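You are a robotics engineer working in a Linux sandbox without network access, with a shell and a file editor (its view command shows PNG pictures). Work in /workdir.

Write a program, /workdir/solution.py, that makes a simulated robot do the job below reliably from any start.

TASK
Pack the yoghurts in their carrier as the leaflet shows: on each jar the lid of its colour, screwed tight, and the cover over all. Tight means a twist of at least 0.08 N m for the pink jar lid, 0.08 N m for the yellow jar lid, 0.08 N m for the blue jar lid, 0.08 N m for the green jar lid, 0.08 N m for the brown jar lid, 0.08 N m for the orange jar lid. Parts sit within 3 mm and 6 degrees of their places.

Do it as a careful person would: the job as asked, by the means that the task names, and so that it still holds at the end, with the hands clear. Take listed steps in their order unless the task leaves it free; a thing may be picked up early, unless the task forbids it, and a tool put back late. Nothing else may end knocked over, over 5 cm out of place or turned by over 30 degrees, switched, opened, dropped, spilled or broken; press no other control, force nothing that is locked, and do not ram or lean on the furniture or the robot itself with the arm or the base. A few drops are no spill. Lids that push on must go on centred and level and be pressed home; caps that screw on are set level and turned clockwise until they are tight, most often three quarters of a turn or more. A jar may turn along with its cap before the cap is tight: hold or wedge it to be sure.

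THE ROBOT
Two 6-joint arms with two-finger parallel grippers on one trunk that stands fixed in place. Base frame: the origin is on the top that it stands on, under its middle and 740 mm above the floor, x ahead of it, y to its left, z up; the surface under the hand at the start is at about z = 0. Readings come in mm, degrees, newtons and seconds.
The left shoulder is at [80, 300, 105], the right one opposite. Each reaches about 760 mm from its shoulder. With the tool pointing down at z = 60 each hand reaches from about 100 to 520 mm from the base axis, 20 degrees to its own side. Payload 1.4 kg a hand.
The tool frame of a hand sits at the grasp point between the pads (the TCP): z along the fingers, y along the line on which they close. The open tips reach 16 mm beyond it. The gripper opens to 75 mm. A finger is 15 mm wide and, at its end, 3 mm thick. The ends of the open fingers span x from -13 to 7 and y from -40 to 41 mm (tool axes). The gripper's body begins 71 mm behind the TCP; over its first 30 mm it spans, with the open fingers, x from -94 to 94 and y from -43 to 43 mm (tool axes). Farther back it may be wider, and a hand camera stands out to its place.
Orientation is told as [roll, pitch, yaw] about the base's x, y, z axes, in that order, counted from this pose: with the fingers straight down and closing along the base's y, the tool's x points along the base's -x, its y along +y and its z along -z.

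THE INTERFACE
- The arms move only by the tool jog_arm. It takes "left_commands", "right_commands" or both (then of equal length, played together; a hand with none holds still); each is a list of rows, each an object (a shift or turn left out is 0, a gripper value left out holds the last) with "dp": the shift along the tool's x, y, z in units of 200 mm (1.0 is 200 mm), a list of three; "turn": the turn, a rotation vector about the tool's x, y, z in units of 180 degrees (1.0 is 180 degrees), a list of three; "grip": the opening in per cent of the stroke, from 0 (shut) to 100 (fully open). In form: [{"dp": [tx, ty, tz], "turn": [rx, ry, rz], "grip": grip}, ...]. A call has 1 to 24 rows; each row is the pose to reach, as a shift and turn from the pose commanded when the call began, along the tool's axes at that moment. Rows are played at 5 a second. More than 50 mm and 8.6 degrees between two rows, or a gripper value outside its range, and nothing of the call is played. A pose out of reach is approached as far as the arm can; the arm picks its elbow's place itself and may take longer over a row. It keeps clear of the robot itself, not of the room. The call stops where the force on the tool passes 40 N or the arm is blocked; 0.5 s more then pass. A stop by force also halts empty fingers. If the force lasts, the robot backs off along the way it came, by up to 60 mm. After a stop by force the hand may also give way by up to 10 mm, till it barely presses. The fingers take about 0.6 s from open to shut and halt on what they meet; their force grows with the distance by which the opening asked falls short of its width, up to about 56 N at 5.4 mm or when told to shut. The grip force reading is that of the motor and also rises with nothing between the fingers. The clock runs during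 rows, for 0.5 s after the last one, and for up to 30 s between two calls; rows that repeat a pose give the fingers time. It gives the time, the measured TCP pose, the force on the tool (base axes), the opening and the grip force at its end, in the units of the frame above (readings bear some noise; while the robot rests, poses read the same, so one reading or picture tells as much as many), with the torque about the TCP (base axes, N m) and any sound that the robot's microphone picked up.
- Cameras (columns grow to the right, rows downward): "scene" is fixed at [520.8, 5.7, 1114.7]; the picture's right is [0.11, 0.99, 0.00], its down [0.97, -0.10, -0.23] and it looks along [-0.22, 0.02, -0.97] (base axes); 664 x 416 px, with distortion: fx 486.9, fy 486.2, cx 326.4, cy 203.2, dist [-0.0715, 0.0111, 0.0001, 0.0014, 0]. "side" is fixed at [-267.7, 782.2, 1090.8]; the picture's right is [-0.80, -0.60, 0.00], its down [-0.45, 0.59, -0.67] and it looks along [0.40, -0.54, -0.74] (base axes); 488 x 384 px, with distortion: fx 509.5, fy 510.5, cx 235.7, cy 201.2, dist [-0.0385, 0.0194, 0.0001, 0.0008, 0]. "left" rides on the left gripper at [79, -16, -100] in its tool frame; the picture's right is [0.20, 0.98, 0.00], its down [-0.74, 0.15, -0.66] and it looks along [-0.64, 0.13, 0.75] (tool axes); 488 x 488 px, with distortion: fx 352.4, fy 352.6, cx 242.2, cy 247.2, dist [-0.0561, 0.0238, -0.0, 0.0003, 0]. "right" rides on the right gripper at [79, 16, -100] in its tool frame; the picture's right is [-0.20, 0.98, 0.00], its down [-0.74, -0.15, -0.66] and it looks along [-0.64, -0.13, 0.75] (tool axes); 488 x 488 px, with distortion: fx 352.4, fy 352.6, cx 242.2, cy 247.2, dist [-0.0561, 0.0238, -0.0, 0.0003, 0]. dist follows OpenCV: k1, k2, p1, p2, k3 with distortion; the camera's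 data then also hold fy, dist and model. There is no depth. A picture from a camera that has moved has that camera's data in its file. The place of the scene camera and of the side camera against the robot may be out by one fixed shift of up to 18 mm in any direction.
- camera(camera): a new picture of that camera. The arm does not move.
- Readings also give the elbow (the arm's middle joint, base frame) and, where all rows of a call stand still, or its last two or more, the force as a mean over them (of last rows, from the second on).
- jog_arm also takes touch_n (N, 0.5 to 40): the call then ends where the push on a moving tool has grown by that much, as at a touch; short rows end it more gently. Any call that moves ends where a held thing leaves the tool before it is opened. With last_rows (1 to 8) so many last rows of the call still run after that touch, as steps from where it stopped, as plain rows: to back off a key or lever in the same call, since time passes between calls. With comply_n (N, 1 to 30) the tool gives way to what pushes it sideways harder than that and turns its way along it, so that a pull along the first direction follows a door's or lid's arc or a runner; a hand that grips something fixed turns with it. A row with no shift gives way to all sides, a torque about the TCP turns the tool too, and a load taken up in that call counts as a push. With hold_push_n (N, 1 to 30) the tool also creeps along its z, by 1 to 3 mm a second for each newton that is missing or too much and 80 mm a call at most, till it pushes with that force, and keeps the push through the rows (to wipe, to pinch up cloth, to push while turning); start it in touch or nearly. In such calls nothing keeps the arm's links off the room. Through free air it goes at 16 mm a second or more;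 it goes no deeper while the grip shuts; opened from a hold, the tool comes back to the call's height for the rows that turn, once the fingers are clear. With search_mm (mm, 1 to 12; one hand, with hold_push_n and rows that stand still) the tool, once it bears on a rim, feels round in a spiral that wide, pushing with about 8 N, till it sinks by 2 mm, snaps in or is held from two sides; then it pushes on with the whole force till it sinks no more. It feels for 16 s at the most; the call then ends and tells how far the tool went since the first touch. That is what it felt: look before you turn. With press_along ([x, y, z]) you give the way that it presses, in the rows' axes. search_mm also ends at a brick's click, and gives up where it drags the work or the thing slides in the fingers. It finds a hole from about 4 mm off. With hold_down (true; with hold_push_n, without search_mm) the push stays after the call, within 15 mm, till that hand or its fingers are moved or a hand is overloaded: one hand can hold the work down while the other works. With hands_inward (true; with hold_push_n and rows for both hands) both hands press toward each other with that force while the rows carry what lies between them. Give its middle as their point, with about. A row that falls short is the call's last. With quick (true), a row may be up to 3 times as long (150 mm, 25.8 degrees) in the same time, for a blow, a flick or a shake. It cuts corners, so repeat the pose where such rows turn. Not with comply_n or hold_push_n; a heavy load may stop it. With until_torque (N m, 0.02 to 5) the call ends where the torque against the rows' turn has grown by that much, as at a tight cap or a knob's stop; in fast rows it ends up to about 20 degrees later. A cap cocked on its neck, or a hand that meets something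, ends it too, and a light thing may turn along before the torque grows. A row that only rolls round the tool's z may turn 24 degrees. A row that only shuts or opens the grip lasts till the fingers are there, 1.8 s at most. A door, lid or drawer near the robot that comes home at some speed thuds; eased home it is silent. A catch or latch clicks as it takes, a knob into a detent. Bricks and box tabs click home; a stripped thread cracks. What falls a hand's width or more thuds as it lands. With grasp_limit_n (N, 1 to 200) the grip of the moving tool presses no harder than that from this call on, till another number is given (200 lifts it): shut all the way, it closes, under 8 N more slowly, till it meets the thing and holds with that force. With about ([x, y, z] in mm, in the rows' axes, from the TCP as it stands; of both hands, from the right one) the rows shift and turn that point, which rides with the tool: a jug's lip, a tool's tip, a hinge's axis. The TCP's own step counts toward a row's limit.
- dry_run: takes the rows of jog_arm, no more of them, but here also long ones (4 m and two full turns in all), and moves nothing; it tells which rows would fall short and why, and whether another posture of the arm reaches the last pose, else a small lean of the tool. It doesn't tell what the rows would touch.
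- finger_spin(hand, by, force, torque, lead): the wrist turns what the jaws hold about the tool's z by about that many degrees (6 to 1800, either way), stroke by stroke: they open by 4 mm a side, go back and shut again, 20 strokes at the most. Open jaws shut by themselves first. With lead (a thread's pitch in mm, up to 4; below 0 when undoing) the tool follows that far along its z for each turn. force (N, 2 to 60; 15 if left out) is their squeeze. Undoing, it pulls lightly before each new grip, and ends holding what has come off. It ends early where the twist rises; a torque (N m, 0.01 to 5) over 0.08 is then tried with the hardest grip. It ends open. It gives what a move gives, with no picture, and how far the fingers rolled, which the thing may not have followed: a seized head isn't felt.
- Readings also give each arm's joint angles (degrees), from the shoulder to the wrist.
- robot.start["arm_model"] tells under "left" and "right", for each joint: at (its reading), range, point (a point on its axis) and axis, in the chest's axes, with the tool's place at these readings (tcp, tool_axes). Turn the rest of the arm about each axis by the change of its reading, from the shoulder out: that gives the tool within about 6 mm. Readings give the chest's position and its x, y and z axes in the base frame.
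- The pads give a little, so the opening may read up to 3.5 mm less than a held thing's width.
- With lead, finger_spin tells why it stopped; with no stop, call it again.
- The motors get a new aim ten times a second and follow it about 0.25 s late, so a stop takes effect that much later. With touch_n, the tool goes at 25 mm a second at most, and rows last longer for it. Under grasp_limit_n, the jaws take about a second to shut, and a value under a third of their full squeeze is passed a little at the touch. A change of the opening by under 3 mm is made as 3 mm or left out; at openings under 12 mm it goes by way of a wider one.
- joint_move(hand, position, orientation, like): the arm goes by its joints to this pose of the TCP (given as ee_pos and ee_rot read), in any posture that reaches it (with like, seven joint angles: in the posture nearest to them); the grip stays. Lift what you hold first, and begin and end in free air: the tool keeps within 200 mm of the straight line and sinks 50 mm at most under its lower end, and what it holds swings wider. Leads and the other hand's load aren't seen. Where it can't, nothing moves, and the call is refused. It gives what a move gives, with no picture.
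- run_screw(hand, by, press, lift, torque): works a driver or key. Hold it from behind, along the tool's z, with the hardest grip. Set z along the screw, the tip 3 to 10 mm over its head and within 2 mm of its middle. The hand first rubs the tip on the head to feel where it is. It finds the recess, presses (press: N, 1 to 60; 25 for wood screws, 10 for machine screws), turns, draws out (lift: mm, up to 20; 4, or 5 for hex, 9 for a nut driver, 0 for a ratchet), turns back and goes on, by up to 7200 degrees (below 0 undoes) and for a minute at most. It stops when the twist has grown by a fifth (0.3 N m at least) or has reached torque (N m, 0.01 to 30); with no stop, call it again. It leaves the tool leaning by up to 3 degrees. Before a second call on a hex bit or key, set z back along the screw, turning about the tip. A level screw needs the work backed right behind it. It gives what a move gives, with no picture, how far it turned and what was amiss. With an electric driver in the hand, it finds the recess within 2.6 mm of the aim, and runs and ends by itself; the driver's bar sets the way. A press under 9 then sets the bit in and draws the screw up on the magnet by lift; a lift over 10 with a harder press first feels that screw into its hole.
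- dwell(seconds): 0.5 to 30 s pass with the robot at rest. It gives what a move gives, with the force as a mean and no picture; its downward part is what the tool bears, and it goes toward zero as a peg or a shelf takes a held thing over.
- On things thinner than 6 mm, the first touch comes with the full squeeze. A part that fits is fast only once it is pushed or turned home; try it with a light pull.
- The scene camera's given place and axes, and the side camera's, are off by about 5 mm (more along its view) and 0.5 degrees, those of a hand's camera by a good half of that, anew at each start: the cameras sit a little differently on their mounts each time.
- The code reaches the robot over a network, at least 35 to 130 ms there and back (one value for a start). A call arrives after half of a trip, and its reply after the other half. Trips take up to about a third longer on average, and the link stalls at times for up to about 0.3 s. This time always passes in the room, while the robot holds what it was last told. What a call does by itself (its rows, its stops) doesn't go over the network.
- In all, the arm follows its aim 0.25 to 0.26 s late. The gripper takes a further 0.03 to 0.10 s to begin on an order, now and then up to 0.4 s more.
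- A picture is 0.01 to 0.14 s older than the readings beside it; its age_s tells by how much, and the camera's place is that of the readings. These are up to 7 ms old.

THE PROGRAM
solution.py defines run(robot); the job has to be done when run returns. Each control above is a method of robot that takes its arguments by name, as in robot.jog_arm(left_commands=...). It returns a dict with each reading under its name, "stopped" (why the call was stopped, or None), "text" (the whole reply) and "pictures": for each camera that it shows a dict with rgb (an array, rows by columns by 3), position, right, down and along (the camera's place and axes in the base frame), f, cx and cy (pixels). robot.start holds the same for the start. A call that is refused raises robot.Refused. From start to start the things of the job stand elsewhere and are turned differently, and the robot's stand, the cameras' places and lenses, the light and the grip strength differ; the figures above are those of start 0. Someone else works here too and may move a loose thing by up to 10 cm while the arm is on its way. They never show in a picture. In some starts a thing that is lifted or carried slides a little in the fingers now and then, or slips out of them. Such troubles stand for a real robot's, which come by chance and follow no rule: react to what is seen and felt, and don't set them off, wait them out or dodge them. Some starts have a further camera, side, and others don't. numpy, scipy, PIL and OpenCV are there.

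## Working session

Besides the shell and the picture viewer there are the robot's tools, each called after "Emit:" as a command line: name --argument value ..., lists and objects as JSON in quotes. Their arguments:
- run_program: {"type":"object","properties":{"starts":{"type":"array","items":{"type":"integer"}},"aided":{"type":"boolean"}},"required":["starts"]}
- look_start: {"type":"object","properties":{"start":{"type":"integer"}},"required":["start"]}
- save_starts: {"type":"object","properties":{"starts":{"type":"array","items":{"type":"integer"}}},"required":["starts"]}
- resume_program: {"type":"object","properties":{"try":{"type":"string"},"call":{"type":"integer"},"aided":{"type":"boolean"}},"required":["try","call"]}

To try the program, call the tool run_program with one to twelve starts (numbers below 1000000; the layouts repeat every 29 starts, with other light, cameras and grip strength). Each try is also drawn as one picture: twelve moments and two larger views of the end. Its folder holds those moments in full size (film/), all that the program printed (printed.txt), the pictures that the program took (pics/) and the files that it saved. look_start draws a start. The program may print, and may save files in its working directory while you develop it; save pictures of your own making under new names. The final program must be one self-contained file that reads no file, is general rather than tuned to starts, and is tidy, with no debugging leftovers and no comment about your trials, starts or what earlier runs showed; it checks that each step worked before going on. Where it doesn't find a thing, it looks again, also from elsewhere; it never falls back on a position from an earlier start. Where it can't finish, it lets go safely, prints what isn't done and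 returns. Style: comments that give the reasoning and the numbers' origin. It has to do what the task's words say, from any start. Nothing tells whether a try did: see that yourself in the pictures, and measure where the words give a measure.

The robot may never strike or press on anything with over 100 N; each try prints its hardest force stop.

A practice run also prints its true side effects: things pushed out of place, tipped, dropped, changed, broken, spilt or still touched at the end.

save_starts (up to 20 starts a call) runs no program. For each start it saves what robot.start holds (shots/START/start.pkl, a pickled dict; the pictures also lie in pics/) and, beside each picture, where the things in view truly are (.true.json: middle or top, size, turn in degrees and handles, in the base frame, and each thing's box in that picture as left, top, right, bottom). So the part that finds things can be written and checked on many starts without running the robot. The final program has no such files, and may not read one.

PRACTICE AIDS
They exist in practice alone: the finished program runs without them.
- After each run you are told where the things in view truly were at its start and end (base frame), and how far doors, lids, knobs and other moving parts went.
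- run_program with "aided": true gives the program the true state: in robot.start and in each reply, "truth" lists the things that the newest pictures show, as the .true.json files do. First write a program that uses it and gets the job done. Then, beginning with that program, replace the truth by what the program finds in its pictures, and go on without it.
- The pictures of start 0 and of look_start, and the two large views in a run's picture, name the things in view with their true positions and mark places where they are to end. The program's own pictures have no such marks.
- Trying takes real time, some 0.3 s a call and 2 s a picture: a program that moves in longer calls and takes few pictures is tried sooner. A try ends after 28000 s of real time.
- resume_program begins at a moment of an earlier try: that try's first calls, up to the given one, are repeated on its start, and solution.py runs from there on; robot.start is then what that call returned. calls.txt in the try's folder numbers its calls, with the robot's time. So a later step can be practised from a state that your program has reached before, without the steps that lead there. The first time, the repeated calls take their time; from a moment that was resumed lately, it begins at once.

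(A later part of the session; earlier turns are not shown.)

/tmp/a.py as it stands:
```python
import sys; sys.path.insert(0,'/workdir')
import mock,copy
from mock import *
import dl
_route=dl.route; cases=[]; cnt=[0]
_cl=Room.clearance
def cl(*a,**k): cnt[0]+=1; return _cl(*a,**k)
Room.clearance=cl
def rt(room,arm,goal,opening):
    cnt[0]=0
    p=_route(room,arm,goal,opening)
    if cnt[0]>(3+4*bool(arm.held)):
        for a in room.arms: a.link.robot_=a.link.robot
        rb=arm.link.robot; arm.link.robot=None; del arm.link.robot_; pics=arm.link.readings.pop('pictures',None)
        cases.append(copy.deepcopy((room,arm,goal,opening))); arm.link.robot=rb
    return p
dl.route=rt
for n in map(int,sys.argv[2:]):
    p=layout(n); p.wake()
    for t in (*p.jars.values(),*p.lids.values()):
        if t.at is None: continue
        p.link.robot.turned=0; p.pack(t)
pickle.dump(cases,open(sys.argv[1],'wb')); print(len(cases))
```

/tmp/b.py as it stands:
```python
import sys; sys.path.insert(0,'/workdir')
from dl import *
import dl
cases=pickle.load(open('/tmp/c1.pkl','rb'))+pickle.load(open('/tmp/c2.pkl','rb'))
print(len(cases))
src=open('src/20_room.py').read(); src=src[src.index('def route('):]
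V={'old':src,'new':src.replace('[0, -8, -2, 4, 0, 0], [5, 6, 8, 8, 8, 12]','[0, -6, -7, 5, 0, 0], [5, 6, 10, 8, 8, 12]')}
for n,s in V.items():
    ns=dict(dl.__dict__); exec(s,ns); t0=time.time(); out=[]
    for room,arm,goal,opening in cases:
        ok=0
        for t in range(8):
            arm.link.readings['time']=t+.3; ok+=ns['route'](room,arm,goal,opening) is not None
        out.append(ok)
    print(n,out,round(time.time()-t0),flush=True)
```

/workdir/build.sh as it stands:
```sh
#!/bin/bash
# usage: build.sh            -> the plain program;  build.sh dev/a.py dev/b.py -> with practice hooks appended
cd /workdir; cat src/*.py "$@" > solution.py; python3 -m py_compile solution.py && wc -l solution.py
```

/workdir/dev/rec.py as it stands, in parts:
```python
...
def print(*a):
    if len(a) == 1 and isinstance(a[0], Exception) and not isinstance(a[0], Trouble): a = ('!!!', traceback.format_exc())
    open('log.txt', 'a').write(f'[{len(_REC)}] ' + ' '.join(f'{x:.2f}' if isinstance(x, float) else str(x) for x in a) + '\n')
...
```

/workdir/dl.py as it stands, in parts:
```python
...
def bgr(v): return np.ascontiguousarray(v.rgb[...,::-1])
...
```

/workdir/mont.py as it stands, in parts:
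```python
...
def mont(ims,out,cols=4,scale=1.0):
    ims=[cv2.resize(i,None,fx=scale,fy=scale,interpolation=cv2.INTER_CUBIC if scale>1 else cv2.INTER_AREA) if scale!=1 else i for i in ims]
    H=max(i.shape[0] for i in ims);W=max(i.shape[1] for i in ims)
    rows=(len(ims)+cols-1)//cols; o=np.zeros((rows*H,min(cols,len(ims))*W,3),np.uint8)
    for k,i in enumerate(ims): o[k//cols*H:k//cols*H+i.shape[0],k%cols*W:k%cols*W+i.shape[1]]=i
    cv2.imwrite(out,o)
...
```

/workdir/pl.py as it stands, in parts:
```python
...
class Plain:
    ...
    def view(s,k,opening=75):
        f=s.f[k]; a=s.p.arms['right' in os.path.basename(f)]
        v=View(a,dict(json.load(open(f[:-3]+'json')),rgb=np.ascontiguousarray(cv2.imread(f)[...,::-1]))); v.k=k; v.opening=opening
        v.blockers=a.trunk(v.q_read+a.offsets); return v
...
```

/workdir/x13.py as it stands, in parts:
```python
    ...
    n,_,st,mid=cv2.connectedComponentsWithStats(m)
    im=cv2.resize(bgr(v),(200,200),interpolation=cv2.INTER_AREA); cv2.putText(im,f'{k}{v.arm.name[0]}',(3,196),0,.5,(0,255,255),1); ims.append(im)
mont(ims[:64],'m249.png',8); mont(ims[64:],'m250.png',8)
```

View /workdir/runs/033_start413/film.png

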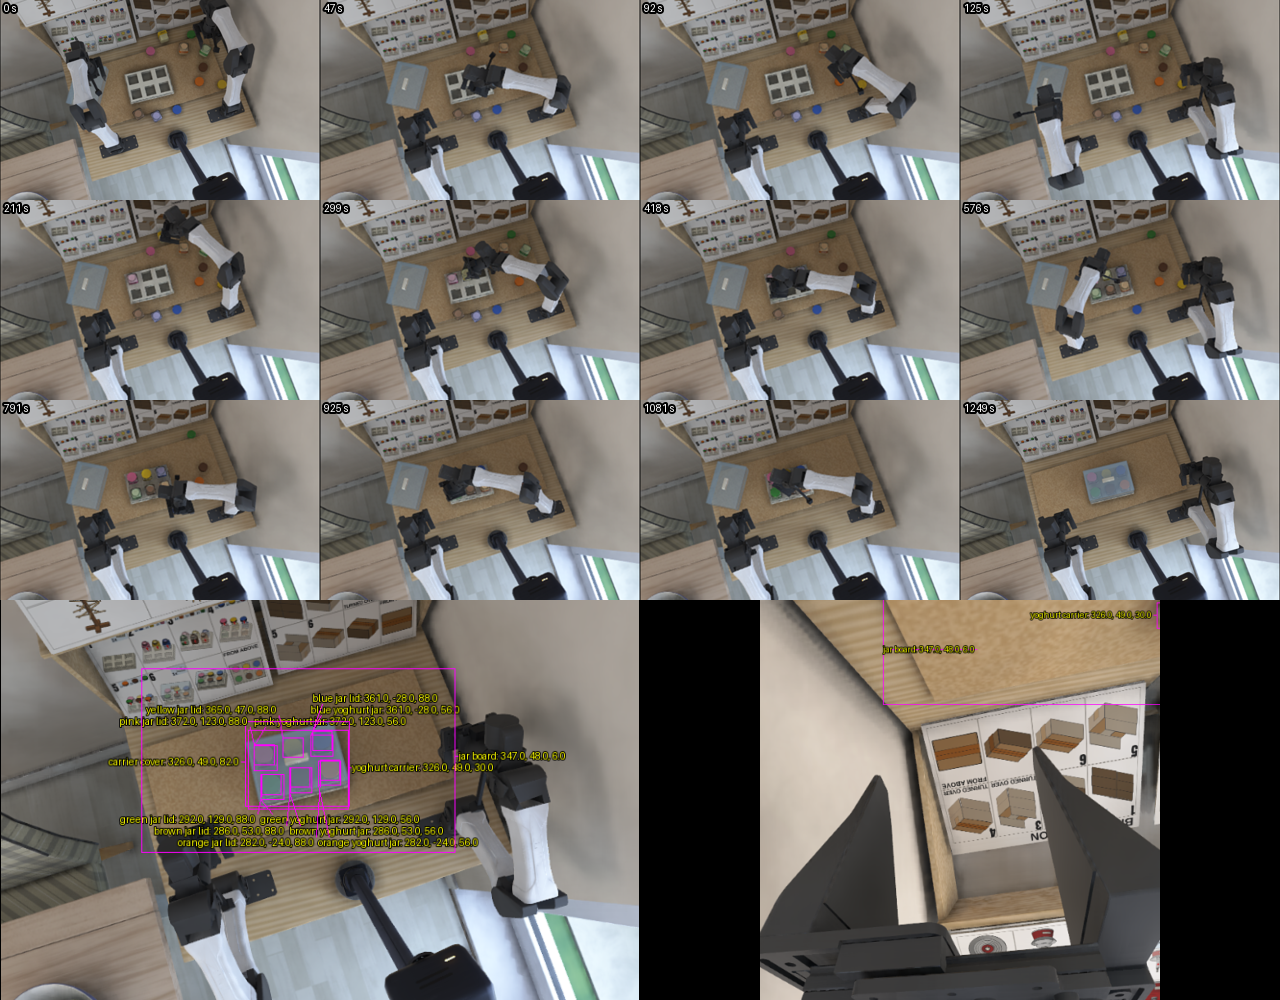

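```bash
cd /workdir && cat pl.py && ls runs/033_start409 && grep -n "out of reach\|short" runs/033_start409/calls.txt runs/033_start414/calls.txt | head; head -c 1500 runs/033_start409/calls.txt
```

```text
"""offline loader for plain (unhooked) runs"""
from dl import *
import json
class Plain:
    def __init__(s,d):
        s.dir='/workdir/runs/'+d
        s.files=sorted((int(os.path.basename(f).split('_')[0]),f) for f in glob.glob(s.dir+'/pics/*.png') if not os.path.basename(f).startswith('000'))
        s.ks=[k for k,_ in s.files]; s.f=dict(s.files)
        s.p=p=Packer(FakeRobot(pickle.load(open('/workdir/shots/0/start.pkl','rb')))); p.by={t.name:t for t in p.room.things}
        c=s.dir+'/cal.pkl'
        if os.path.exists(c):
            st,p.carrier.at,p.room.board,p.room.leaflets,p.room.right_edge=pickle.load(open(c,'rb'))
            for a,x in zip(p.arms,st): a.offsets,a.mount,a.base,a.white=x; a.landmark=p.carrier.at
        else:
            views=[s.view(k) for k in s.ks[2:15]]
            for v in views: p.note_carrier(v)
            p.recalibrate(views); more=[s.view(k) for k in s.ks[15:30]]
            for v in more: p.note_carrier(v,False)
            views+=more; p.recalibrate(views); p.room.board=see_board(views); p.room.leaflets,p.room.right_edge=see_leaflets(views,p.room.board),see_right_edge(views)
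            pickle.dump(([(a.offsets,a.mount,a.base,a.white) for a in p.arms],p.carrier.at,p.room.board,p.room.leaflets,p.room.right_edge),open(c,'wb'))
        for a in p.arms: p.lens[a]=s.view([k for k in s.ks if a.name in os.path.basename(s.f[k])][0])
    def view(s,k,opening=75):
        f=s.f[k]; a=s.p.arms['right' in os.path.basename(f)]
        v=View(a,dict(json.load(open(f[:-3]+'json')),rgb=np.ascontiguousarray(cv2.imread(f)[...,::-1]))); v.k=k; v.opening=opening
        v.blockers=a.trunk(v.q_read+a.offsets); return v
    def showing(s,place,a=0,b=9999,far=450):
        for k in s.ks:
            if a<=k<=b:
                v=s.view(k); uv=v.project(np.array([place],float))
                if sample(v.free,uv)[0]>.9 and norm(v.at[:3,3]-place)<far: yield v
def crop(v,place,half=60,size=240,im=None,text=''):
    uv=v.project(np.array([place],float))[0]; d=norm(v.at[:3,3]-place); h=half*v.focal[0]/d
    M=np.array([[size/2/h,0,size/2-uv[0]*size/2/h],[0,size/2/h,size/2-uv[1]*size/2/h]])
    out=cv2.warpAffine(bgr(v) if im is None else im,M,(size,size),flags=cv2.INTER_CUBIC)
    cv2.putText(out,f'{v.k}{v.arm.name[0]} d{d:.0f} {text}',(3,14),0,.45,(0,255,255),1); return out
def grey(x): return cv2.cvtColor((255*np.clip(x,0,1)).astype(np.uint8),cv2.COLOR_GRAY2BGR)
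calls.txt
film
film.png
pics
printed.txt
solution.py
1 0.1 s camera
2 1.4 s jog_arm
3 2.3 s joint_move
4 2.4 s camera
5 3.7 s jog_arm
6 4.6 s joint_move
7 6.8 s jog_arm
8 11.5 s jog_arm
9 11.7 s camera
10 16.0 s jog_arm
11 16.2 s camera
12 20.9 s jog_arm
13 21.1 s camera
14 25.2 s jog_arm
15 25.4 s camera
16 27.5 s jog_arm
17 27.6 s camera
18 30.9 s jog_arm
19 31.0 s camera
20 34.2 s jog_arm
21 34.4 s camera
22 40.1 s jog_arm
23 42.9 s jog_arm
24 43.0 s camera
25 47.4 s jog_arm
26 47.5 s camera
27 51.7 s jog_arm
28 51.9 s camera
29 54.8 s jog_arm
30 54.9 s camera
31 58.4 s jog_arm
32 58.5 s camera
33 62.5 s jog_arm
34 62.7 s camera
35 68.7 s jog_arm
36 68.9 s camera
37 70.8 s jog_arm
38 71.0 s camera
39 73.6 s jog_arm
40 73.8 s camera
41 77.6 s jog_arm
42 77.7 s camera
43 81.2 s jog_arm
44 84.2 s jog_arm
45 84.4 s camera
46 86.9 s jog_arm
47 87.1 s camera
48 92.1 s jog_arm
49 95.6 s jog_arm
50 95.8 s camera
51 98.8 s jog_arm
52 98.9 s camera
53 100.5 s jog_arm
54 100.7 s camera
55 104.7 s jog_arm
56 104.8 s camera
57 107.2 s jog_arm
58 107.4 s camera
59 111.4 s jog_arm
60 111.6 s camera
61 114.6 s jog_arm
62 114.7 s camera
63 119.7 s jog_arm
64 119.8 s camera
65 121.8 s jog_arm
66 122.0 s camera
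67 123.6 s jog_arm
68 123.8 s camera
69 126.2 s jog_arm
70 126.3 s camera
71 156.5 s dry_run
72 160.3 s jog_arm
73 160.4 s camera
74 160.8 s dry_run
75 164.2 s jog_arm
76 164.3 s camera
77 165.8 s jog_arm
78 166.0 s camera
79 167.3 s jog_arm
80 168.6 s jog_arm
81 170.2 s jog_arm
82 171.7 s jog_arm
83 173.2 s jog_arm
84 173.3 s camera
85
```

```bash
cd /workdir && cat > x28.py <<'E'
from pl import *
r=Plain('033_start406')
ks=[k for k in r.ks if 60<k<260]
print(len(ks),ks)
ims=[]
for k in ks[:48]:
    v=r.view(k); im=cv2.resize(bgr(v),(244,244),interpolation=cv2.INTER_AREA); cv2.putText(im,f'{k}{v.arm.name[0]}',(3,16),0,.55,(0,255,255),2); ims.append(im)
mont(ims,'m257.png',8)
E
python3 x28.py
```

```text
60 [65, 68, 72, 74, 76, 79, 81, 84, 86, 90, 94, 96, 99, 102, 105, 107, 109, 113, 115, 119, 121, 124, 127, 131, 134, 138, 142, 144, 149, 151, 155, 159, 161, 165, 168, 172, 174, 177, 180, 182, 187, 189, 191, 193, 195, 197, 200, 203, 207, 211, 213, 219, 221, 225, 227, 235, 237, 242, 247, 255]
```

View /workdir/m257.png

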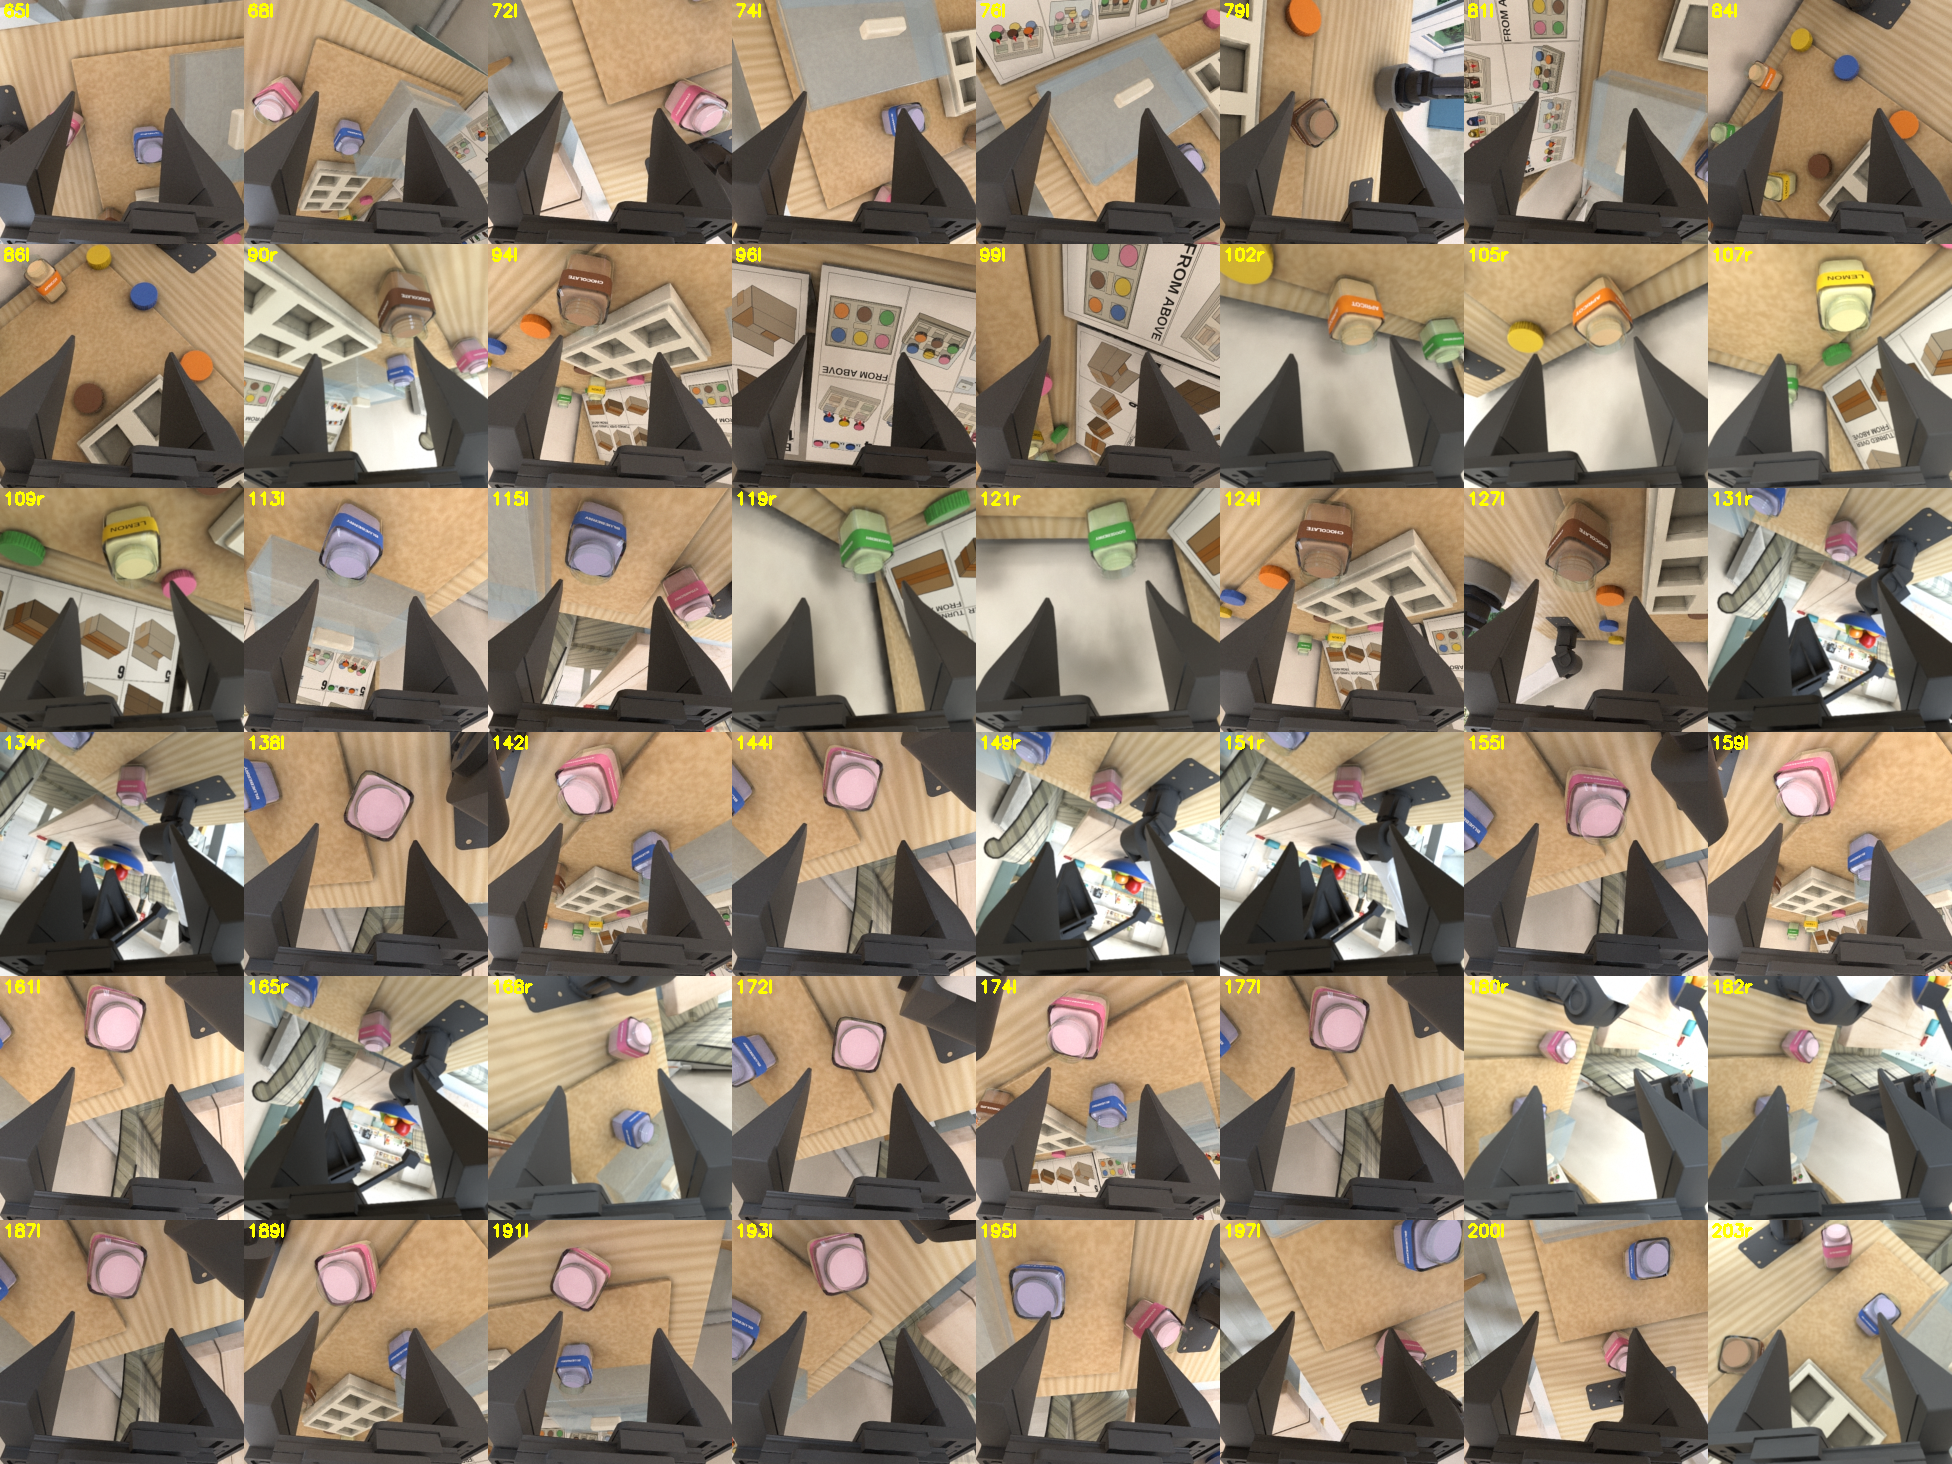

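```bash
cd /workdir && ./build.sh dev/rec.py
```

```text
2836 solution.py
```

Emit:
run_program --starts '[406,409,414,407,410,408,416,418,420,422]' --aided true

```text
start 406: the program ran to its end; ended at 1199 s after 623 calls; force stops 0; side effects: none; picture: runs/034_start406/film.png
truly, at the start (base frame, mm): yoghurt carrier middle [362.0, 26.0, 30.0], turned -90.0 degrees; pink yoghurt jar middle [169.0, 322.0, 43.0], turned 52.0 degrees; yellow yoghurt jar middle [478.0, -174.0, 50.0], turned 127.0 degrees; blue yoghurt jar middle [310.0, 271.0, 50.0], turned 176.0 degrees; green yoghurt jar middle [499.0, -368.0, 50.0], turned -64.0 degrees; brown yoghurt jar middle [215.0, 80.0, 50.0], turned -50.0 degrees; orange yoghurt jar middle [323.0, -361.0, 50.0], turned -173.0 degrees; carrier cover middle [442.0, 298.0, 56.0], turned -90.0 degrees; pink jar lid middle [525.0, -68.0, 20.0], turned 156.0 degrees; yellow jar lid middle [209.0, -351.0, 20.0], turned -108.0 degrees; blue jar lid middle [203.0, -219.0, 20.0], turned -150.0 degrees; green jar lid middle [553.0, -279.0, 16.0], turned 76.0 degrees; brown jar lid middle [392.0, -137.0, 20.0], turned -3.0 degrees; orange jar lid middle [226.0, -66.0, 20.0], turned 117.0 degrees; yoghurt leaflet middle [682.0, 246.0, 133.0], turned -90.0 degrees; jar board middle [372.0, 26.0, 6.0], turned -90.0 degrees
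truly, at the end (base frame, mm): yoghurt carrier middle [362.0, 26.0, 30.0], turned -90.0 degrees; pink yoghurt jar middle [402.0, 103.0, 56.0], turned 0.0 degrees; yellow yoghurt jar middle [402.0, 27.0, 56.0], turned 180.0 degrees; blue yoghurt jar middle [402.0, -49.0, 56.0], turned -180.0 degrees; green yoghurt jar middle [322.0, 103.0, 56.0], turned 90.0 degrees; brown yoghurt jar middle [322.0, 27.0, 56.0], turned 0.0 degrees; orange yoghurt jar middle [322.0, -50.0, 56.0], turned 180.0 degrees; carrier cover middle [362.0, 27.0, 82.0], turned -90.0 degrees; pink jar lid middle [402.0, 103.0, 88.0], turned 63.0 degrees; yellow jar lid middle [402.0, 27.0, 88.0], turned -18.0 degrees; blue jar lid middle [402.0, -49.0, 88.0], turned 102.0 degrees; green jar lid middle [322.0, 103.0, 88.0], turned 100.0 degrees; brown jar lid middle [322.0, 27.0, 88.0], turned -79.0 degrees; orange jar lid middle [322.0, -50.0, 88.0], turned 116.0 degrees; jar board middle [372.0, 26.0, 6.0], turned -90.0 degrees

start 409: the program ran to its end; ended at 1255 s after 618 calls; force stops 0; side effects: none; picture: runs/034_start409/film.png
truly, at the start (base frame, mm): yoghurt carrier middle [368.0, 30.0, 30.0], turned -92.0 degrees; pink yoghurt jar middle [238.0, 417.0, 50.0], turned -167.0 degrees; yellow yoghurt jar middle [536.0, -195.0, 50.0], turned 180.0 degrees; blue yoghurt jar middle [291.0, 287.0, 50.0], turned -162.0 degrees; green yoghurt jar middle [441.0, -350.0, 50.0], turned -174.0 degrees; brown yoghurt jar middle [225.0, 130.0, 50.0], turned -38.0 degrees; orange yoghurt jar middle [368.0, -268.0, 50.0], turned -84.0 degrees; carrier cover middle [460.0, 298.0, 56.0], turned -92.0 degrees; pink jar lid middle [423.0, -190.0, 20.0], turned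 36.0 degrees; yellow jar lid middle [171.0, -233.0, 8.0], turned -97.0 degrees; blue jar lid middle [287.0, -198.0, 20.0], turned 35.0 degrees; green jar lid middle [552.0, -51.0, 17.0], turned -44.0 degrees; brown jar lid middle [337.0, -387.0, 15.0], turned 134.0 degrees; orange jar lid middle [216.0, -351.0, 20.0], turned 99.0 degrees; jar board middle [378.0, 29.0, 6.0], turned -92.0 degrees; yoghurt leaflet middle [701.0, 244.0, 133.0], turned -90.0 degrees
truly, at the end (base frame, mm): yoghurt carrier middle [368.0, 30.0, 30.0], turned -93.0 degrees; pink yoghurt jar middle [412.0, 105.0, 56.0], turned -2.0 degrees; yellow yoghurt jar middle [409.0, 28.0, 56.0], turned -93.0 degrees; blue yoghurt jar middle [405.0, -47.0, 56.0], turned 177.0 degrees; green yoghurt jar middle [331.0, 107.0, 56.0], turned -92.0 degrees; brown yoghurt jar middle [327.0, 32.0, 56.0], turned -92.0 degrees; orange yoghurt jar middle [325.0, -44.0, 56.0], turned -92.0 degrees; carrier cover middle [368.0, 30.0, 82.0], turned -92.0 degrees; pink jar lid middle [412.0, 105.0, 88.0], turned -21.0 degrees; yellow jar lid middle [409.0, 28.0, 88.0], turned 5.0 degrees; blue jar lid middle [405.0, -47.0, 88.0], turned -68.0 degrees; green jar lid middle [331.0, 107.0, 88.0], turned 51.0 degrees; brown jar lid middle [327.0, 32.0, 88.0], turned -141.0 degrees; orange jar lid middle [325.0, -44.0, 88.0], turned 167.0 degrees; jar board middle [378.0, 29.0, 6.0], turned -93.0 degrees

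start 414: the program ran to its end; ended at 1297 s after 670 calls; force stops 0; side effects: none; picture: runs/034_start414/film.png
truly, at the start (base frame, mm): yoghurt carrier middle [362.0, 26.0, 30.0], turned -90.0 degrees; pink yoghurt jar middle [224.0, 270.0, 50.0], turned 14.0 degrees; yellow yoghurt jar middle [589.0, -294.0, 41.0], turned -174.0 degrees; blue yoghurt jar middle [238.0, 122.0, 50.0], turned 87.0 degrees; green yoghurt jar middle [466.0, -212.0, 50.0], turned 105.0 degrees; brown yoghurt jar middle [175.0, 193.0, 38.0], turned 86.0 degrees; orange yoghurt jar middle [523.0, 6.0, 50.0], turned -144.0 degrees; carrier cover middle [392.0, 292.0, 56.0], turned 89.0 degrees; pink jar lid middle [363.0, -144.0, 20.0], turned 115.0 degrees; yellow jar lid middle [192.0, -346.0, 16.0], turned 17.0 degrees; blue jar lid middle [196.0, 54.0, 18.0], turned 83.0 degrees; green jar lid middle [555.0, -70.0, 16.0], turned 99.0 degrees; brown jar lid middle [510.0, -392.0, 15.0], turned -163.0 degrees; orange jar lid middle [195.0, -114.0, 17.0], turned -47.0 degrees; jar board middle [372.0, 26.0, 6.0], turned -90.0 degrees; yoghurt leaflet middle [710.0, 250.0, 133.0], turned -88.0 degrees
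truly, at the end (base frame, mm): yoghurt carrier middle [362.0, 26.0, 30.0], turned -90.0 degrees; pink yoghurt jar middle [403.0, 102.0, 56.0], turned -90.0 degrees; yellow yoghurt jar middle [403.0, 27.0, 56.0], turned -90.0 degrees; blue yoghurt jar middle [402.0, -49.0, 56.0], turned 90.0 degrees; green yoghurt jar middle [321.0, 103.0, 56.0], turned -180.0 degrees; brown yoghurt jar middle [322.0, 26.0, 56.0], turned 90.0 degrees; orange yoghurt jar middle [322.0, -50.0, 56.0], turned -90.0 degrees; carrier cover middle [361.0, 27.0, 82.0], turned 90.0 degrees; pink jar lid middle [403.0, 102.0, 88.0], turned 75.0 degrees; yellow jar lid middle [403.0, 27.0, 88.0], turned -52.0 degrees; blue jar lid middle [402.0, -49.0, 88.0], turned -48.0 degrees; green jar lid middle [321.0, 103.0, 88.0], turned -172.0 degrees; brown jar lid middle [322.0, 26.0, 88.0], turned -81.0 degrees; orange jar lid middle [322.0, -50.0, 88.0], turned 7.0 degrees; jar board middle [372.0, 26.0, 6.0], turned -90.0 degrees

start 407: the program ran to its end; ended at 1250 s after 644 calls; force stops 0; side effects: none; picture: runs/034_start407/film.png
truly, at the start (base frame, mm): yoghurt carrier middle [362.0, 26.0, 30.0], turned -90.0 degrees; pink yoghurt jar middle [234.0, 358.0, 50.0], turned 22.0 degrees; yellow yoghurt jar middle [454.0, -226.0, 50.0], turned -179.0 degrees; blue yoghurt jar middle [254.0, 263.0, 50.0], turned 124.0 degrees; green yoghurt jar middle [348.0, -172.0, 50.0], turned 8.0 degrees; brown yoghurt jar middle [158.0, 214.0, 38.0], turned 173.0 degrees; orange yoghurt jar middle [377.0, -411.0, 41.0], turned 151.0 degrees; carrier cover middle [442.0, 298.0, 56.0], turned -90.0 degrees; pink jar lid middle [555.0, 75.0, 16.0], turned 68.0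 degrees; yellow jar lid middle [211.0, -310.0, 20.0], turned 30.0 degrees; blue jar lid middle [220.0, -54.0, 20.0], turned 109.0 degrees; green jar lid middle [556.0, -159.0, 16.0], turned -72.0 degrees; brown jar lid middle [549.0, -271.0, 18.0], turned 56.0 degrees; orange jar lid middle [187.0, -137.0, 15.0], turned -154.0 degrees; jar board middle [372.0, 26.0, 6.0], turned -90.0 degrees; yoghurt leaflet middle [715.0, 245.0, 133.0], turned -90.0 degrees
truly, at the end (base frame, mm): yoghurt carrier middle [362.0, 26.0, 30.0], turned -90.0 degrees; pink yoghurt jar middle [403.0, 102.0, 56.0], turned -180.0 degrees; yellow yoghurt jar middle [401.0, 27.0, 56.0], turned -90.0 degrees; blue yoghurt jar middle [402.0, -49.0, 56.0], turned 90.0 degrees; green yoghurt jar middle [321.0, 103.0, 56.0], turned 0.0 degrees; brown yoghurt jar middle [322.0, 27.0, 56.0], turned -179.0 degrees; orange yoghurt jar middle [323.0, -49.0, 56.0], turned 0.0 degrees; carrier cover middle [362.0, 27.0, 82.0], turned -90.0 degrees; pink jar lid middle [403.0, 102.0, 88.0], turned 35.0 degrees; yellow jar lid middle [401.0, 27.0, 88.0], turned 54.0 degrees; blue jar lid middle [402.0, -49.0, 88.0], turned -9.0 degrees; green jar lid middle [321.0, 103.0, 88.0], turned -58.0 degrees; brown jar lid middle [322.0, 27.0, 88.0], turned 35.0 degrees; orange jar lid middle [323.0, -49.0, 88.0], turned -109.0 degrees; jar board middle [372.0, 26.0, 6.0], turned -90.0 degrees

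start 410: the program ran to its end; ended at 1294 s after 662 calls; force stops 0; side effects: none; picture: runs/034_start410/film.png
truly, at the start (base frame, mm): yoghurt carrier middle [352.0, 42.0, 30.0], turned -90.0 degrees; pink yoghurt jar middle [232.0, 391.0, 50.0], turned -50.0 degrees; yellow yoghurt jar middle [585.0, -163.0, 39.0], turned 163.0 degrees; blue yoghurt jar middle [223.0, 172.0, 50.0], turned 87.0 degrees; green yoghurt jar middle [386.0, -139.0, 50.0], turned -29.0 degrees; brown yoghurt jar middle [195.0, 280.0, 50.0], turned -163.0 degrees; orange yoghurt jar middle [573.0, 152.0, 25.0], turned 54.0 degrees; carrier cover middle [461.0, 290.0, 56.0], turned 176.0 degrees; pink jar lid middle [490.0, -9.0, 20.0], turned 176.0 degrees; yellow jar lid middle [283.0, -368.0, 16.0], turned -6.0 degrees; blue jar lid middle [183.0, -323.0, 18.0], turned 53.0 degrees; green jar lid middle [529.0, -262.0, 20.0], turned -20.0 degrees; brown jar lid middle [355.0, -328.0, 20.0], turned -11.0 degrees; orange jar lid middle [200.0, -92.0, 20.0], turned -22.0 degrees; jar board middle [362.0, 42.0, 6.0], turned -90.0 degrees; yoghurt leaflet middle [702.0, 244.0, 133.0], turned -90.0 degrees
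truly, at the end (base frame, mm): yoghurt carrier middle [352.0, 42.0, 30.0], turned -90.0 degrees; pink yoghurt jar middle [393.0, 119.0, 56.0], turned 179.0 degrees; yellow yoghurt jar middle [392.0, 43.0, 56.0], turned 180.0 degrees; blue yoghurt jar middle [391.0, -34.0, 56.0], turned 90.0 degrees; green yoghurt jar middle [312.0, 119.0, 56.0], turned 0.0 degrees; brown yoghurt jar middle [311.0, 43.0, 56.0], turned 90.0 degrees; orange yoghurt jar middle [311.0, -33.0, 56.0], turned -90.0 degrees; carrier cover middle [351.0, 42.0, 82.0], turned 90.0 degrees; pink jar lid middle [393.0, 119.0, 88.0], turned 77.0 degrees; yellow jar lid middle [392.0, 43.0, 88.0], turned 79.0 degrees; blue jar lid middle [391.0, -34.0, 88.0], turned -80.0 degrees; green jar lid middle [312.0, 119.0, 88.0], turned -9.0 degrees; brown jar lid middle [311.0, 43.0, 88.0], turned 79.0 degrees; orange jar lid middle [311.0, -33.0, 88.0], turned -101.0 degrees; jar board middle [362.0, 42.0, 6.0], turned -90.0 degrees

start 408: the program ran to its end; ended at 1225 s after 624 calls; force stops 0; side effects: none; picture: runs/034_start408/film.png
truly, at the start (base frame, mm): yoghurt carrier middle [318.0, 24.0, 30.0], turned -92.0 degrees; pink yoghurt jar middle [231.0, 352.0, 50.0], turned 170.0 degrees; yellow yoghurt jar middle [448.0, -330.0, 50.0], turned -164.0 degrees; blue yoghurt jar middle [157.0, 47.0, 38.0], turned -108.0 degrees; green yoghurt jar middle [587.0, -258.0, 45.0], turned 120.0 degrees; brown yoghurt jar middle [158.0, 292.0, 38.0], turned 69.0 degrees; orange yoghurt jar middle [491.0, -141.0, 50.0], turned 77.0 degrees; carrier cover middle [398.0, 322.0, 56.0], turned 93.0 degrees; pink jar lid middle [559.0, 26.0, 15.0], turned -71.0 degrees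; yellow jar lid middle [215.0, -168.0, 20.0], turned -78.0 degrees; blue jar lid middle [223.0, -389.0, 15.0], turned -132.0 degrees; green jar lid middle [509.0, -58.0, 20.0], turned -110.0 degrees; brown jar lid middle [402.0, -170.0, 20.0], turned -54.0 degrees; orange jar lid middle [171.0, -274.0, 8.0], turned -37.0 degrees; jar board middle [372.0, 26.0, 6.0], turned -90.0 degrees; yoghurt leaflet middle [707.0, 253.0, 133.0], turned -90.0 degrees
truly, at the end (base frame, mm): yoghurt carrier middle [318.0, 24.0, 30.0], turned -92.0 degrees; pink yoghurt jar middle [361.0, 99.0, 56.0], turned 89.0 degrees; yellow yoghurt jar middle [357.0, 23.0, 56.0], turned -1.0 degrees; blue yoghurt jar middle [355.0, -52.0, 56.0], turned 179.0 degrees; green yoghurt jar middle [280.0, 102.0, 56.0], turned 89.0 degrees; brown yoghurt jar middle [277.0, 26.0, 56.0], turned -92.0 degrees; orange yoghurt jar middle [275.0, -52.0, 56.0], turned 178.0 degrees; carrier cover middle [317.0, 25.0, 82.0], turned 88.0 degrees; pink jar lid middle [361.0, 99.0, 88.0], turned -115.0 degrees; yellow jar lid middle [357.0, 23.0, 88.0], turned -171.0 degrees; blue jar lid middle [355.0, -52.0, 88.0], turned -42.0 degrees; green jar lid middle [280.0, 102.0, 88.0], turned -138.0 degrees; brown jar lid middle [277.0, 26.0, 88.0], turned -101.0 degrees; orange jar lid middle [275.0, -52.0, 88.0], turned -18.0 degrees; jar board middle [372.0, 26.0, 6.0], turned -90.0 degrees

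start 416: the program ran to its end; ended at 1400 s after 710 calls; force stops 0; side effects: none; picture: runs/034_start416/film.png
truly, at the start (base frame, mm): yoghurt carrier middle [362.0, 57.0, 30.0], turned -90.0 degrees; pink yoghurt jar middle [167.0, 311.0, 38.0], turned 74.0 degrees; yellow yoghurt jar middle [444.0, -230.0, 50.0], turned -58.0 degrees; blue yoghurt jar middle [139.0, 436.0, 25.0], turned -180.0 degrees; green yoghurt jar middle [586.0, -159.0, 39.0], turned 165.0 degrees; brown yoghurt jar middle [291.0, 252.0, 50.0], turned -67.0 degrees; orange yoghurt jar middle [442.0, -148.0, 50.0], turned -6.0 degrees; carrier cover middle [421.0, 375.0, 56.0], turned -89.0 degrees; pink jar lid middle [511.0, 7.0, 20.0], turned 177.0 degrees; yellow jar lid middle [253.0, -272.0, 20.0], turned 163.0 degrees; blue jar lid middle [184.0, -268.0, 15.0], turned -94.0 degrees; green jar lid middle [333.0, -243.0, 20.0], turned 167.0 degrees; brown jar lid middle [554.0, -341.0, 15.0], turned -106.0 degrees; orange jar lid middle [191.0, -179.0, 16.0], turned -147.0 degrees; jar board middle [372.0, 57.0, 6.0], turned -90.0 degrees; yoghurt leaflet middle [701.0, 244.0, 133.0], turned -90.0 degrees
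truly, at the end (base frame, mm): yoghurt carrier middle [362.0, 57.0, 30.0], turned -90.0 degrees; pink yoghurt jar middle [403.0, 134.0, 56.0], turned 180.0 degrees; yellow yoghurt jar middle [403.0, 57.0, 56.0], turned 0.0 degrees; blue yoghurt jar middle [403.0, -19.0, 56.0], turned -90.0 degrees; green yoghurt jar middle [322.0, 134.0, 56.0], turned -90.0 degrees; brown yoghurt jar middle [322.0, 57.0, 56.0], turned 180.0 degrees; orange yoghurt jar middle [323.0, -20.0, 56.0], turned -90.0 degrees; carrier cover middle [363.0, 57.0, 82.0], turned -90.0 degrees; pink jar lid middle [403.0, 134.0, 88.0], turned 179.0 degrees; yellow jar lid middle [403.0, 57.0, 88.0], turned 15.0 degrees; blue jar lid middle [403.0, -19.0, 88.0], turned 99.0 degrees; green jar lid middle [322.0, 134.0, 88.0], turned -134.0 degrees; brown jar lid middle [322.0, 57.0, 88.0], turned -60.0 degrees; orange jar lid middle [323.0, -20.0, 88.0], turned -113.0 degrees; jar board middle [372.0, 57.0, 6.0], turned -90.0 degrees

start 418: the program ran to its end; ended at 1250 s after 617 calls; force stops 0; side effects: none; picture: runs/034_start418/film.png
truly, at the start (base frame, mm): yoghurt carrier middle [362.0, 26.0, 30.0], turned -90.0 degrees; pink yoghurt jar middle [302.0, 258.0, 50.0], turned -130.0 degrees; yellow yoghurt jar middle [429.0, -235.0, 50.0], turned 71.0 degrees; blue yoghurt jar middle [171.0, 170.0, 38.0], turned -150.0 degrees; green yoghurt jar middle [432.0, -403.0, 42.0], turned -89.0 degrees; brown yoghurt jar middle [178.0, 371.0, 44.0], turned -131.0 degrees; orange yoghurt jar middle [444.0, -150.0, 50.0], turned 13.0 degrees; carrier cover middle [471.0, 323.0, 56.0], turned 85.0 degrees; pink jar lid middle [534.0, -243.0, 20.0], turned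 -6.0 degrees; yellow jar lid middle [297.0, -248.0, 20.0], turned 129.0 degrees; blue jar lid middle [183.0, 85.0, 15.0], turned -60.0 degrees; green jar lid middle [493.0, -70.0, 20.0], turned 86.0 degrees; brown jar lid middle [360.0, -365.0, 20.0], turned 24.0 degrees; orange jar lid middle [165.0, -181.0, 8.0], turned -17.0 degrees; jar board middle [372.0, 26.0, 6.0], turned -90.0 degrees; yoghurt leaflet middle [701.0, 244.0, 133.0], turned -90.0 degrees
truly, at the end (base frame, mm): yoghurt carrier middle [362.0, 26.0, 30.0], turned -90.0 degrees; pink yoghurt jar middle [402.0, 103.0, 56.0], turned 90.0 degrees; yellow yoghurt jar middle [402.0, 27.0, 56.0], turned 90.0 degrees; blue yoghurt jar middle [402.0, -49.0, 56.0], turned 180.0 degrees; green yoghurt jar middle [322.0, 103.0, 56.0], turned 0.0 degrees; brown yoghurt jar middle [322.0, 27.0, 56.0], turned 0.0 degrees; orange yoghurt jar middle [323.0, -49.0, 56.0], turned 90.0 degrees; carrier cover middle [363.0, 27.0, 82.0], turned 90.0 degrees; pink jar lid middle [402.0, 103.0, 88.0], turned 27.0 degrees; yellow jar lid middle [402.0, 27.0, 88.0], turned 60.0 degrees; blue jar lid middle [402.0, -49.0, 88.0], turned 170.0 degrees; green jar lid middle [322.0, 103.0, 88.0], turned 64.0 degrees; brown jar lid middle [322.0, 27.0, 88.0], turned 30.0 degrees; orange jar lid middle [323.0, -49.0, 88.0], turned 21.0 degrees; jar board middle [372.0, 26.0, 6.0], turned -90.0 degrees

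start 420: the program ran to its end; ended at 1225 s after 612 calls; force stops 0; side effects: none; picture: runs/034_start420/film.png
truly, at the start (base frame, mm): yoghurt carrier middle [367.0, 50.0, 30.0], turned -91.0 degrees; pink yoghurt jar middle [219.0, 398.0, 50.0], turned -42.0 degrees; yellow yoghurt jar middle [545.0, 57.0, 50.0], turned -62.0 degrees; blue yoghurt jar middle [178.0, 109.0, 38.0], turned 11.0 degrees; green yoghurt jar middle [495.0, -405.0, 25.0], turned 154.0 degrees; brown yoghurt jar middle [242.0, 215.0, 50.0], turned -69.0 degrees; orange yoghurt jar middle [528.0, -100.0, 50.0], turned 78.0 degrees; carrier cover middle [422.0, 396.0, 56.0], turned 11.0 degrees; pink jar lid middle [361.0, -332.0, 20.0], turned 103.0 degrees; yellow jar lid middle [265.0, -217.0, 20.0], turned -177.0 degrees; blue jar lid middle [210.0, -26.0, 20.0], turned 39.0 degrees; green jar lid middle [440.0, -295.0, 20.0], turned -68.0 degrees; brown jar lid middle [528.0, -252.0, 20.0], turned 97.0 degrees; orange jar lid middle [171.0, -135.0, 8.0], turned -71.0 degrees; jar board middle [377.0, 50.0, 6.0], turned -91.0 degrees; yoghurt leaflet middle [701.0, 244.0, 133.0], turned -90.0 degrees
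truly, at the end (base frame, mm): yoghurt carrier middle [367.0, 50.0, 30.0], turned -91.0 degrees; pink yoghurt jar middle [407.0, 126.0, 56.0], turned -91.0 degrees; yellow yoghurt jar middle [406.0, 49.0, 56.0], turned -1.0 degrees; blue yoghurt jar middle [404.0, -26.0, 56.0], turned -2.0 degrees; green yoghurt jar middle [327.0, 128.0, 56.0], turned -1.0 degrees; brown yoghurt jar middle [326.0, 52.0, 56.0], turned -1.0 degrees; orange yoghurt jar middle [326.0, -24.0, 56.0], turned 179.0 degrees; carrier cover middle [366.0, 49.0, 82.0], turned -91.0 degrees; pink jar lid middle [407.0, 126.0, 88.0], turned 180.0 degrees; yellow jar lid middle [406.0, 49.0, 88.0], turned -127.0 degrees; blue jar lid middle [404.0, -26.0, 88.0], turned 14.0 degrees; green jar lid middle [327.0, 128.0, 88.0], turned 26.0 degrees; brown jar lid middle [326.0, 52.0, 88.0], turned 159.0 degrees; orange jar lid middle [326.0, -24.0, 88.0], turned 144.0 degrees; jar board middle [377.0, 50.0, 6.0], turned -91.0 degrees

start 422: the program ran to its end; ended at 1182 s after 612 calls; force stops 0; side effects: none; picture: runs/034_start422/film.png
truly, at the start (base frame, mm): yoghurt carrier middle [362.0, 26.0, 30.0], turned -90.0 degrees; pink yoghurt jar middle [205.0, 202.0, 50.0], turned -118.0 degrees; yellow yoghurt jar middle [540.0, -327.0, 50.0], turned 165.0 degrees; blue yoghurt jar middle [203.0, -2.0, 50.0], turned 109.0 degrees; green yoghurt jar middle [483.0, -151.0, 50.0], turned -65.0 degrees; brown yoghurt jar middle [143.0, 362.0, 25.0], turned 97.0 degrees; orange yoghurt jar middle [586.0, -254.0, 41.0], turned 64.0 degrees; carrier cover middle [442.0, 298.0, 56.0], turned -90.0 degrees; pink jar lid middle [549.0, 27.0, 18.0], turned -119.0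 degrees; yellow jar lid middle [247.0, -341.0, 20.0], turned 134.0 degrees; blue jar lid middle [163.0, -93.0, 8.0], turned 37.0 degrees; green jar lid middle [372.0, -244.0, 20.0], turned -90.0 degrees; brown jar lid middle [402.0, -324.0, 20.0], turned -33.0 degrees; orange jar lid middle [247.0, -137.0, 20.0], turned 166.0 degrees; jar board middle [372.0, 26.0, 6.0], turned -90.0 degrees; yoghurt leaflet middle [701.0, 244.0, 133.0], turned -90.0 degrees
truly, at the end (base frame, mm): yoghurt carrier middle [362.0, 26.0, 30.0], turned -90.0 degrees; pink yoghurt jar middle [402.0, 102.0, 56.0], turned 0.0 degrees; yellow yoghurt jar middle [402.0, 27.0, 56.0], turned -90.0 degrees; blue yoghurt jar middle [402.0, -49.0, 56.0], turned 0.0 degrees; green yoghurt jar middle [322.0, 103.0, 56.0], turned 0.0 degrees; brown yoghurt jar middle [323.0, 27.0, 56.0], turned -90.0 degrees; orange yoghurt jar middle [323.0, -49.0, 56.0], turned 180.0 degrees; carrier cover middle [361.0, 27.0, 82.0], turned -90.0 degrees; pink jar lid middle [402.0, 102.0, 88.0], turned -157.0 degrees; yellow jar lid middle [402.0, 27.0, 88.0], turned -145.0 degrees; blue jar lid middle [402.0, -49.0, 88.0], turned -107.0 degrees; green jar lid middle [322.0, 103.0, 88.0], turned -35.0 degrees; brown jar lid middle [323.0, 27.0, 88.0], turned 40.0 degrees; orange jar lid middle [323.0, -49.0, 88.0], turned 111.0 degrees; jar board middle [372.0, 26.0, 6.0], turned -90.0 degrees
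```

```bash
cd /workdir && cp sol_033.py solution.py && for s in 406 409 414 407 410 408 416 418 420 422; do echo "== $s"; grep -v "locate ->\|take \|look_at_work\|sink\|stroke\|pack \|set_down\|^   \|survey" runs/034_start$s/log.txt | cut -c1-220; done
```

```text
== 406
[71] find ['cover', 'pink jar', 'yellow jar']
[83] the pink jar is not where it was
[97] the pink jar is not where it was
[119] track_held -> not seen
[121] track_held -> not seen
[134] the pink jar is not where it was
[624] All is packed.
[624] END real 2198 cpu 175
== 409
[69] find ['cover', 'pink jar', 'yellow jar']
[161] feel_round -> at [ 0.7  0.4 17.3] tilt 0.4 yaw 0.3 F [0.8, -1.6, -1.6]
[419] the green lid is not where it was
[619] All is packed.
[619] END real 2284 cpu 181
== 414
[71] find ['cover', 'pink jar', 'yellow jar']
[153] feel_round -> at [ 0.9 -0.5 19.4] tilt 0.5 yaw 0.2 F [-3.1, -2.6, -3.2]
[277] the pink lid is not where it was
[671] All is packed.
[671] END real 2281 cpu 180
== 407
[72] find ['cover', 'pink jar', 'yellow jar']
[98] the pink jar is not where it was
[108] the pink jar is not where it was
[126] track_held -> not seen
[129] track_held -> not seen
[134] track_held -> not seen
[140] the pink jar is not seen in its pocket
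[508] the brown lid is not where it was
[519] the brown lid is not where it was
[645] All is packed.
[645] END real 2294 cpu 196
== 410
[71] find ['cover', 'pink jar', 'yellow jar']
[71] mouth orange jar 0.00 -> 0.55 flipped tilt 90
[166] the cover is not where it was
[274] track_held -> not seen
[276] track_held -> not seen
[440] track_held -> not seen
[442] track_held -> not seen
[663] All is packed.
[663] END real 2512 cpu 187
== 408
[70] find ['cover', 'pink jar', 'yellow jar']
[221] the brown jar is not where it was
[234] the brown jar is not where it was
[256] track_held -> not seen
[259] track_held -> not seen
[625] All is packed.
[625] END real 2300 cpu 181
== 416
[24] !! right hand out of reach, approached as far as the arm can: row 5 (row 5: joint 4 at its end (1 is at the shoulder); short by 31.0 mm and 7.0 degrees)
[24] the right arm was stopped: a row fell short
[73] find ['cover', 'pink jar', 'yellow jar']
[85] the pink jar is not where it was
[97] the pink jar is not where it was
[118] track_held -> not seen
[489] track_held -> not seen
[711] All is packed.
[711] END real 2446 cpu 191
== 418
[68] find ['cover', 'pink jar', 'yellow jar']
[109] !! stopped stopped in row 4 (right hand): the held thing left the tool; the commanded pose is now the measured one
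[109] the right arm was stopped: stopped in row 4 (right hand): the held thing left the tool; the commanded pose is now the measured one
[168] feel_round -> at [ 1.7  0.1 17.6] tilt 0.0 yaw -0.3 F [-3.6, -0.3, -2.9]
[209] the brown jar is not where it was
[220] the brown jar is not where it was
[241] track_held -> not seen
[243] track_held -> not seen
[618] All is packed.
[618] END real 2458 cpu 209
== 420
[71] find ['cover', 'pink jar', 'yellow jar']
[83] the pink jar is not where it was
[267] find ['orange jar']
[606] feel_round -> at [ 3.1  0.7 -0.9] tilt 0.9 yaw -0.0 F [-0.6, 1.2, -1.0]
[613] All is packed.
[613] END real 2413 cpu 180
== 422
[67] find ['cover', 'pink jar', 'yellow jar']
[209] make_room brown jar
[332] the pink lid is not held squarely
[613] All is packed.
[613] END real 2137 cpu 160
```

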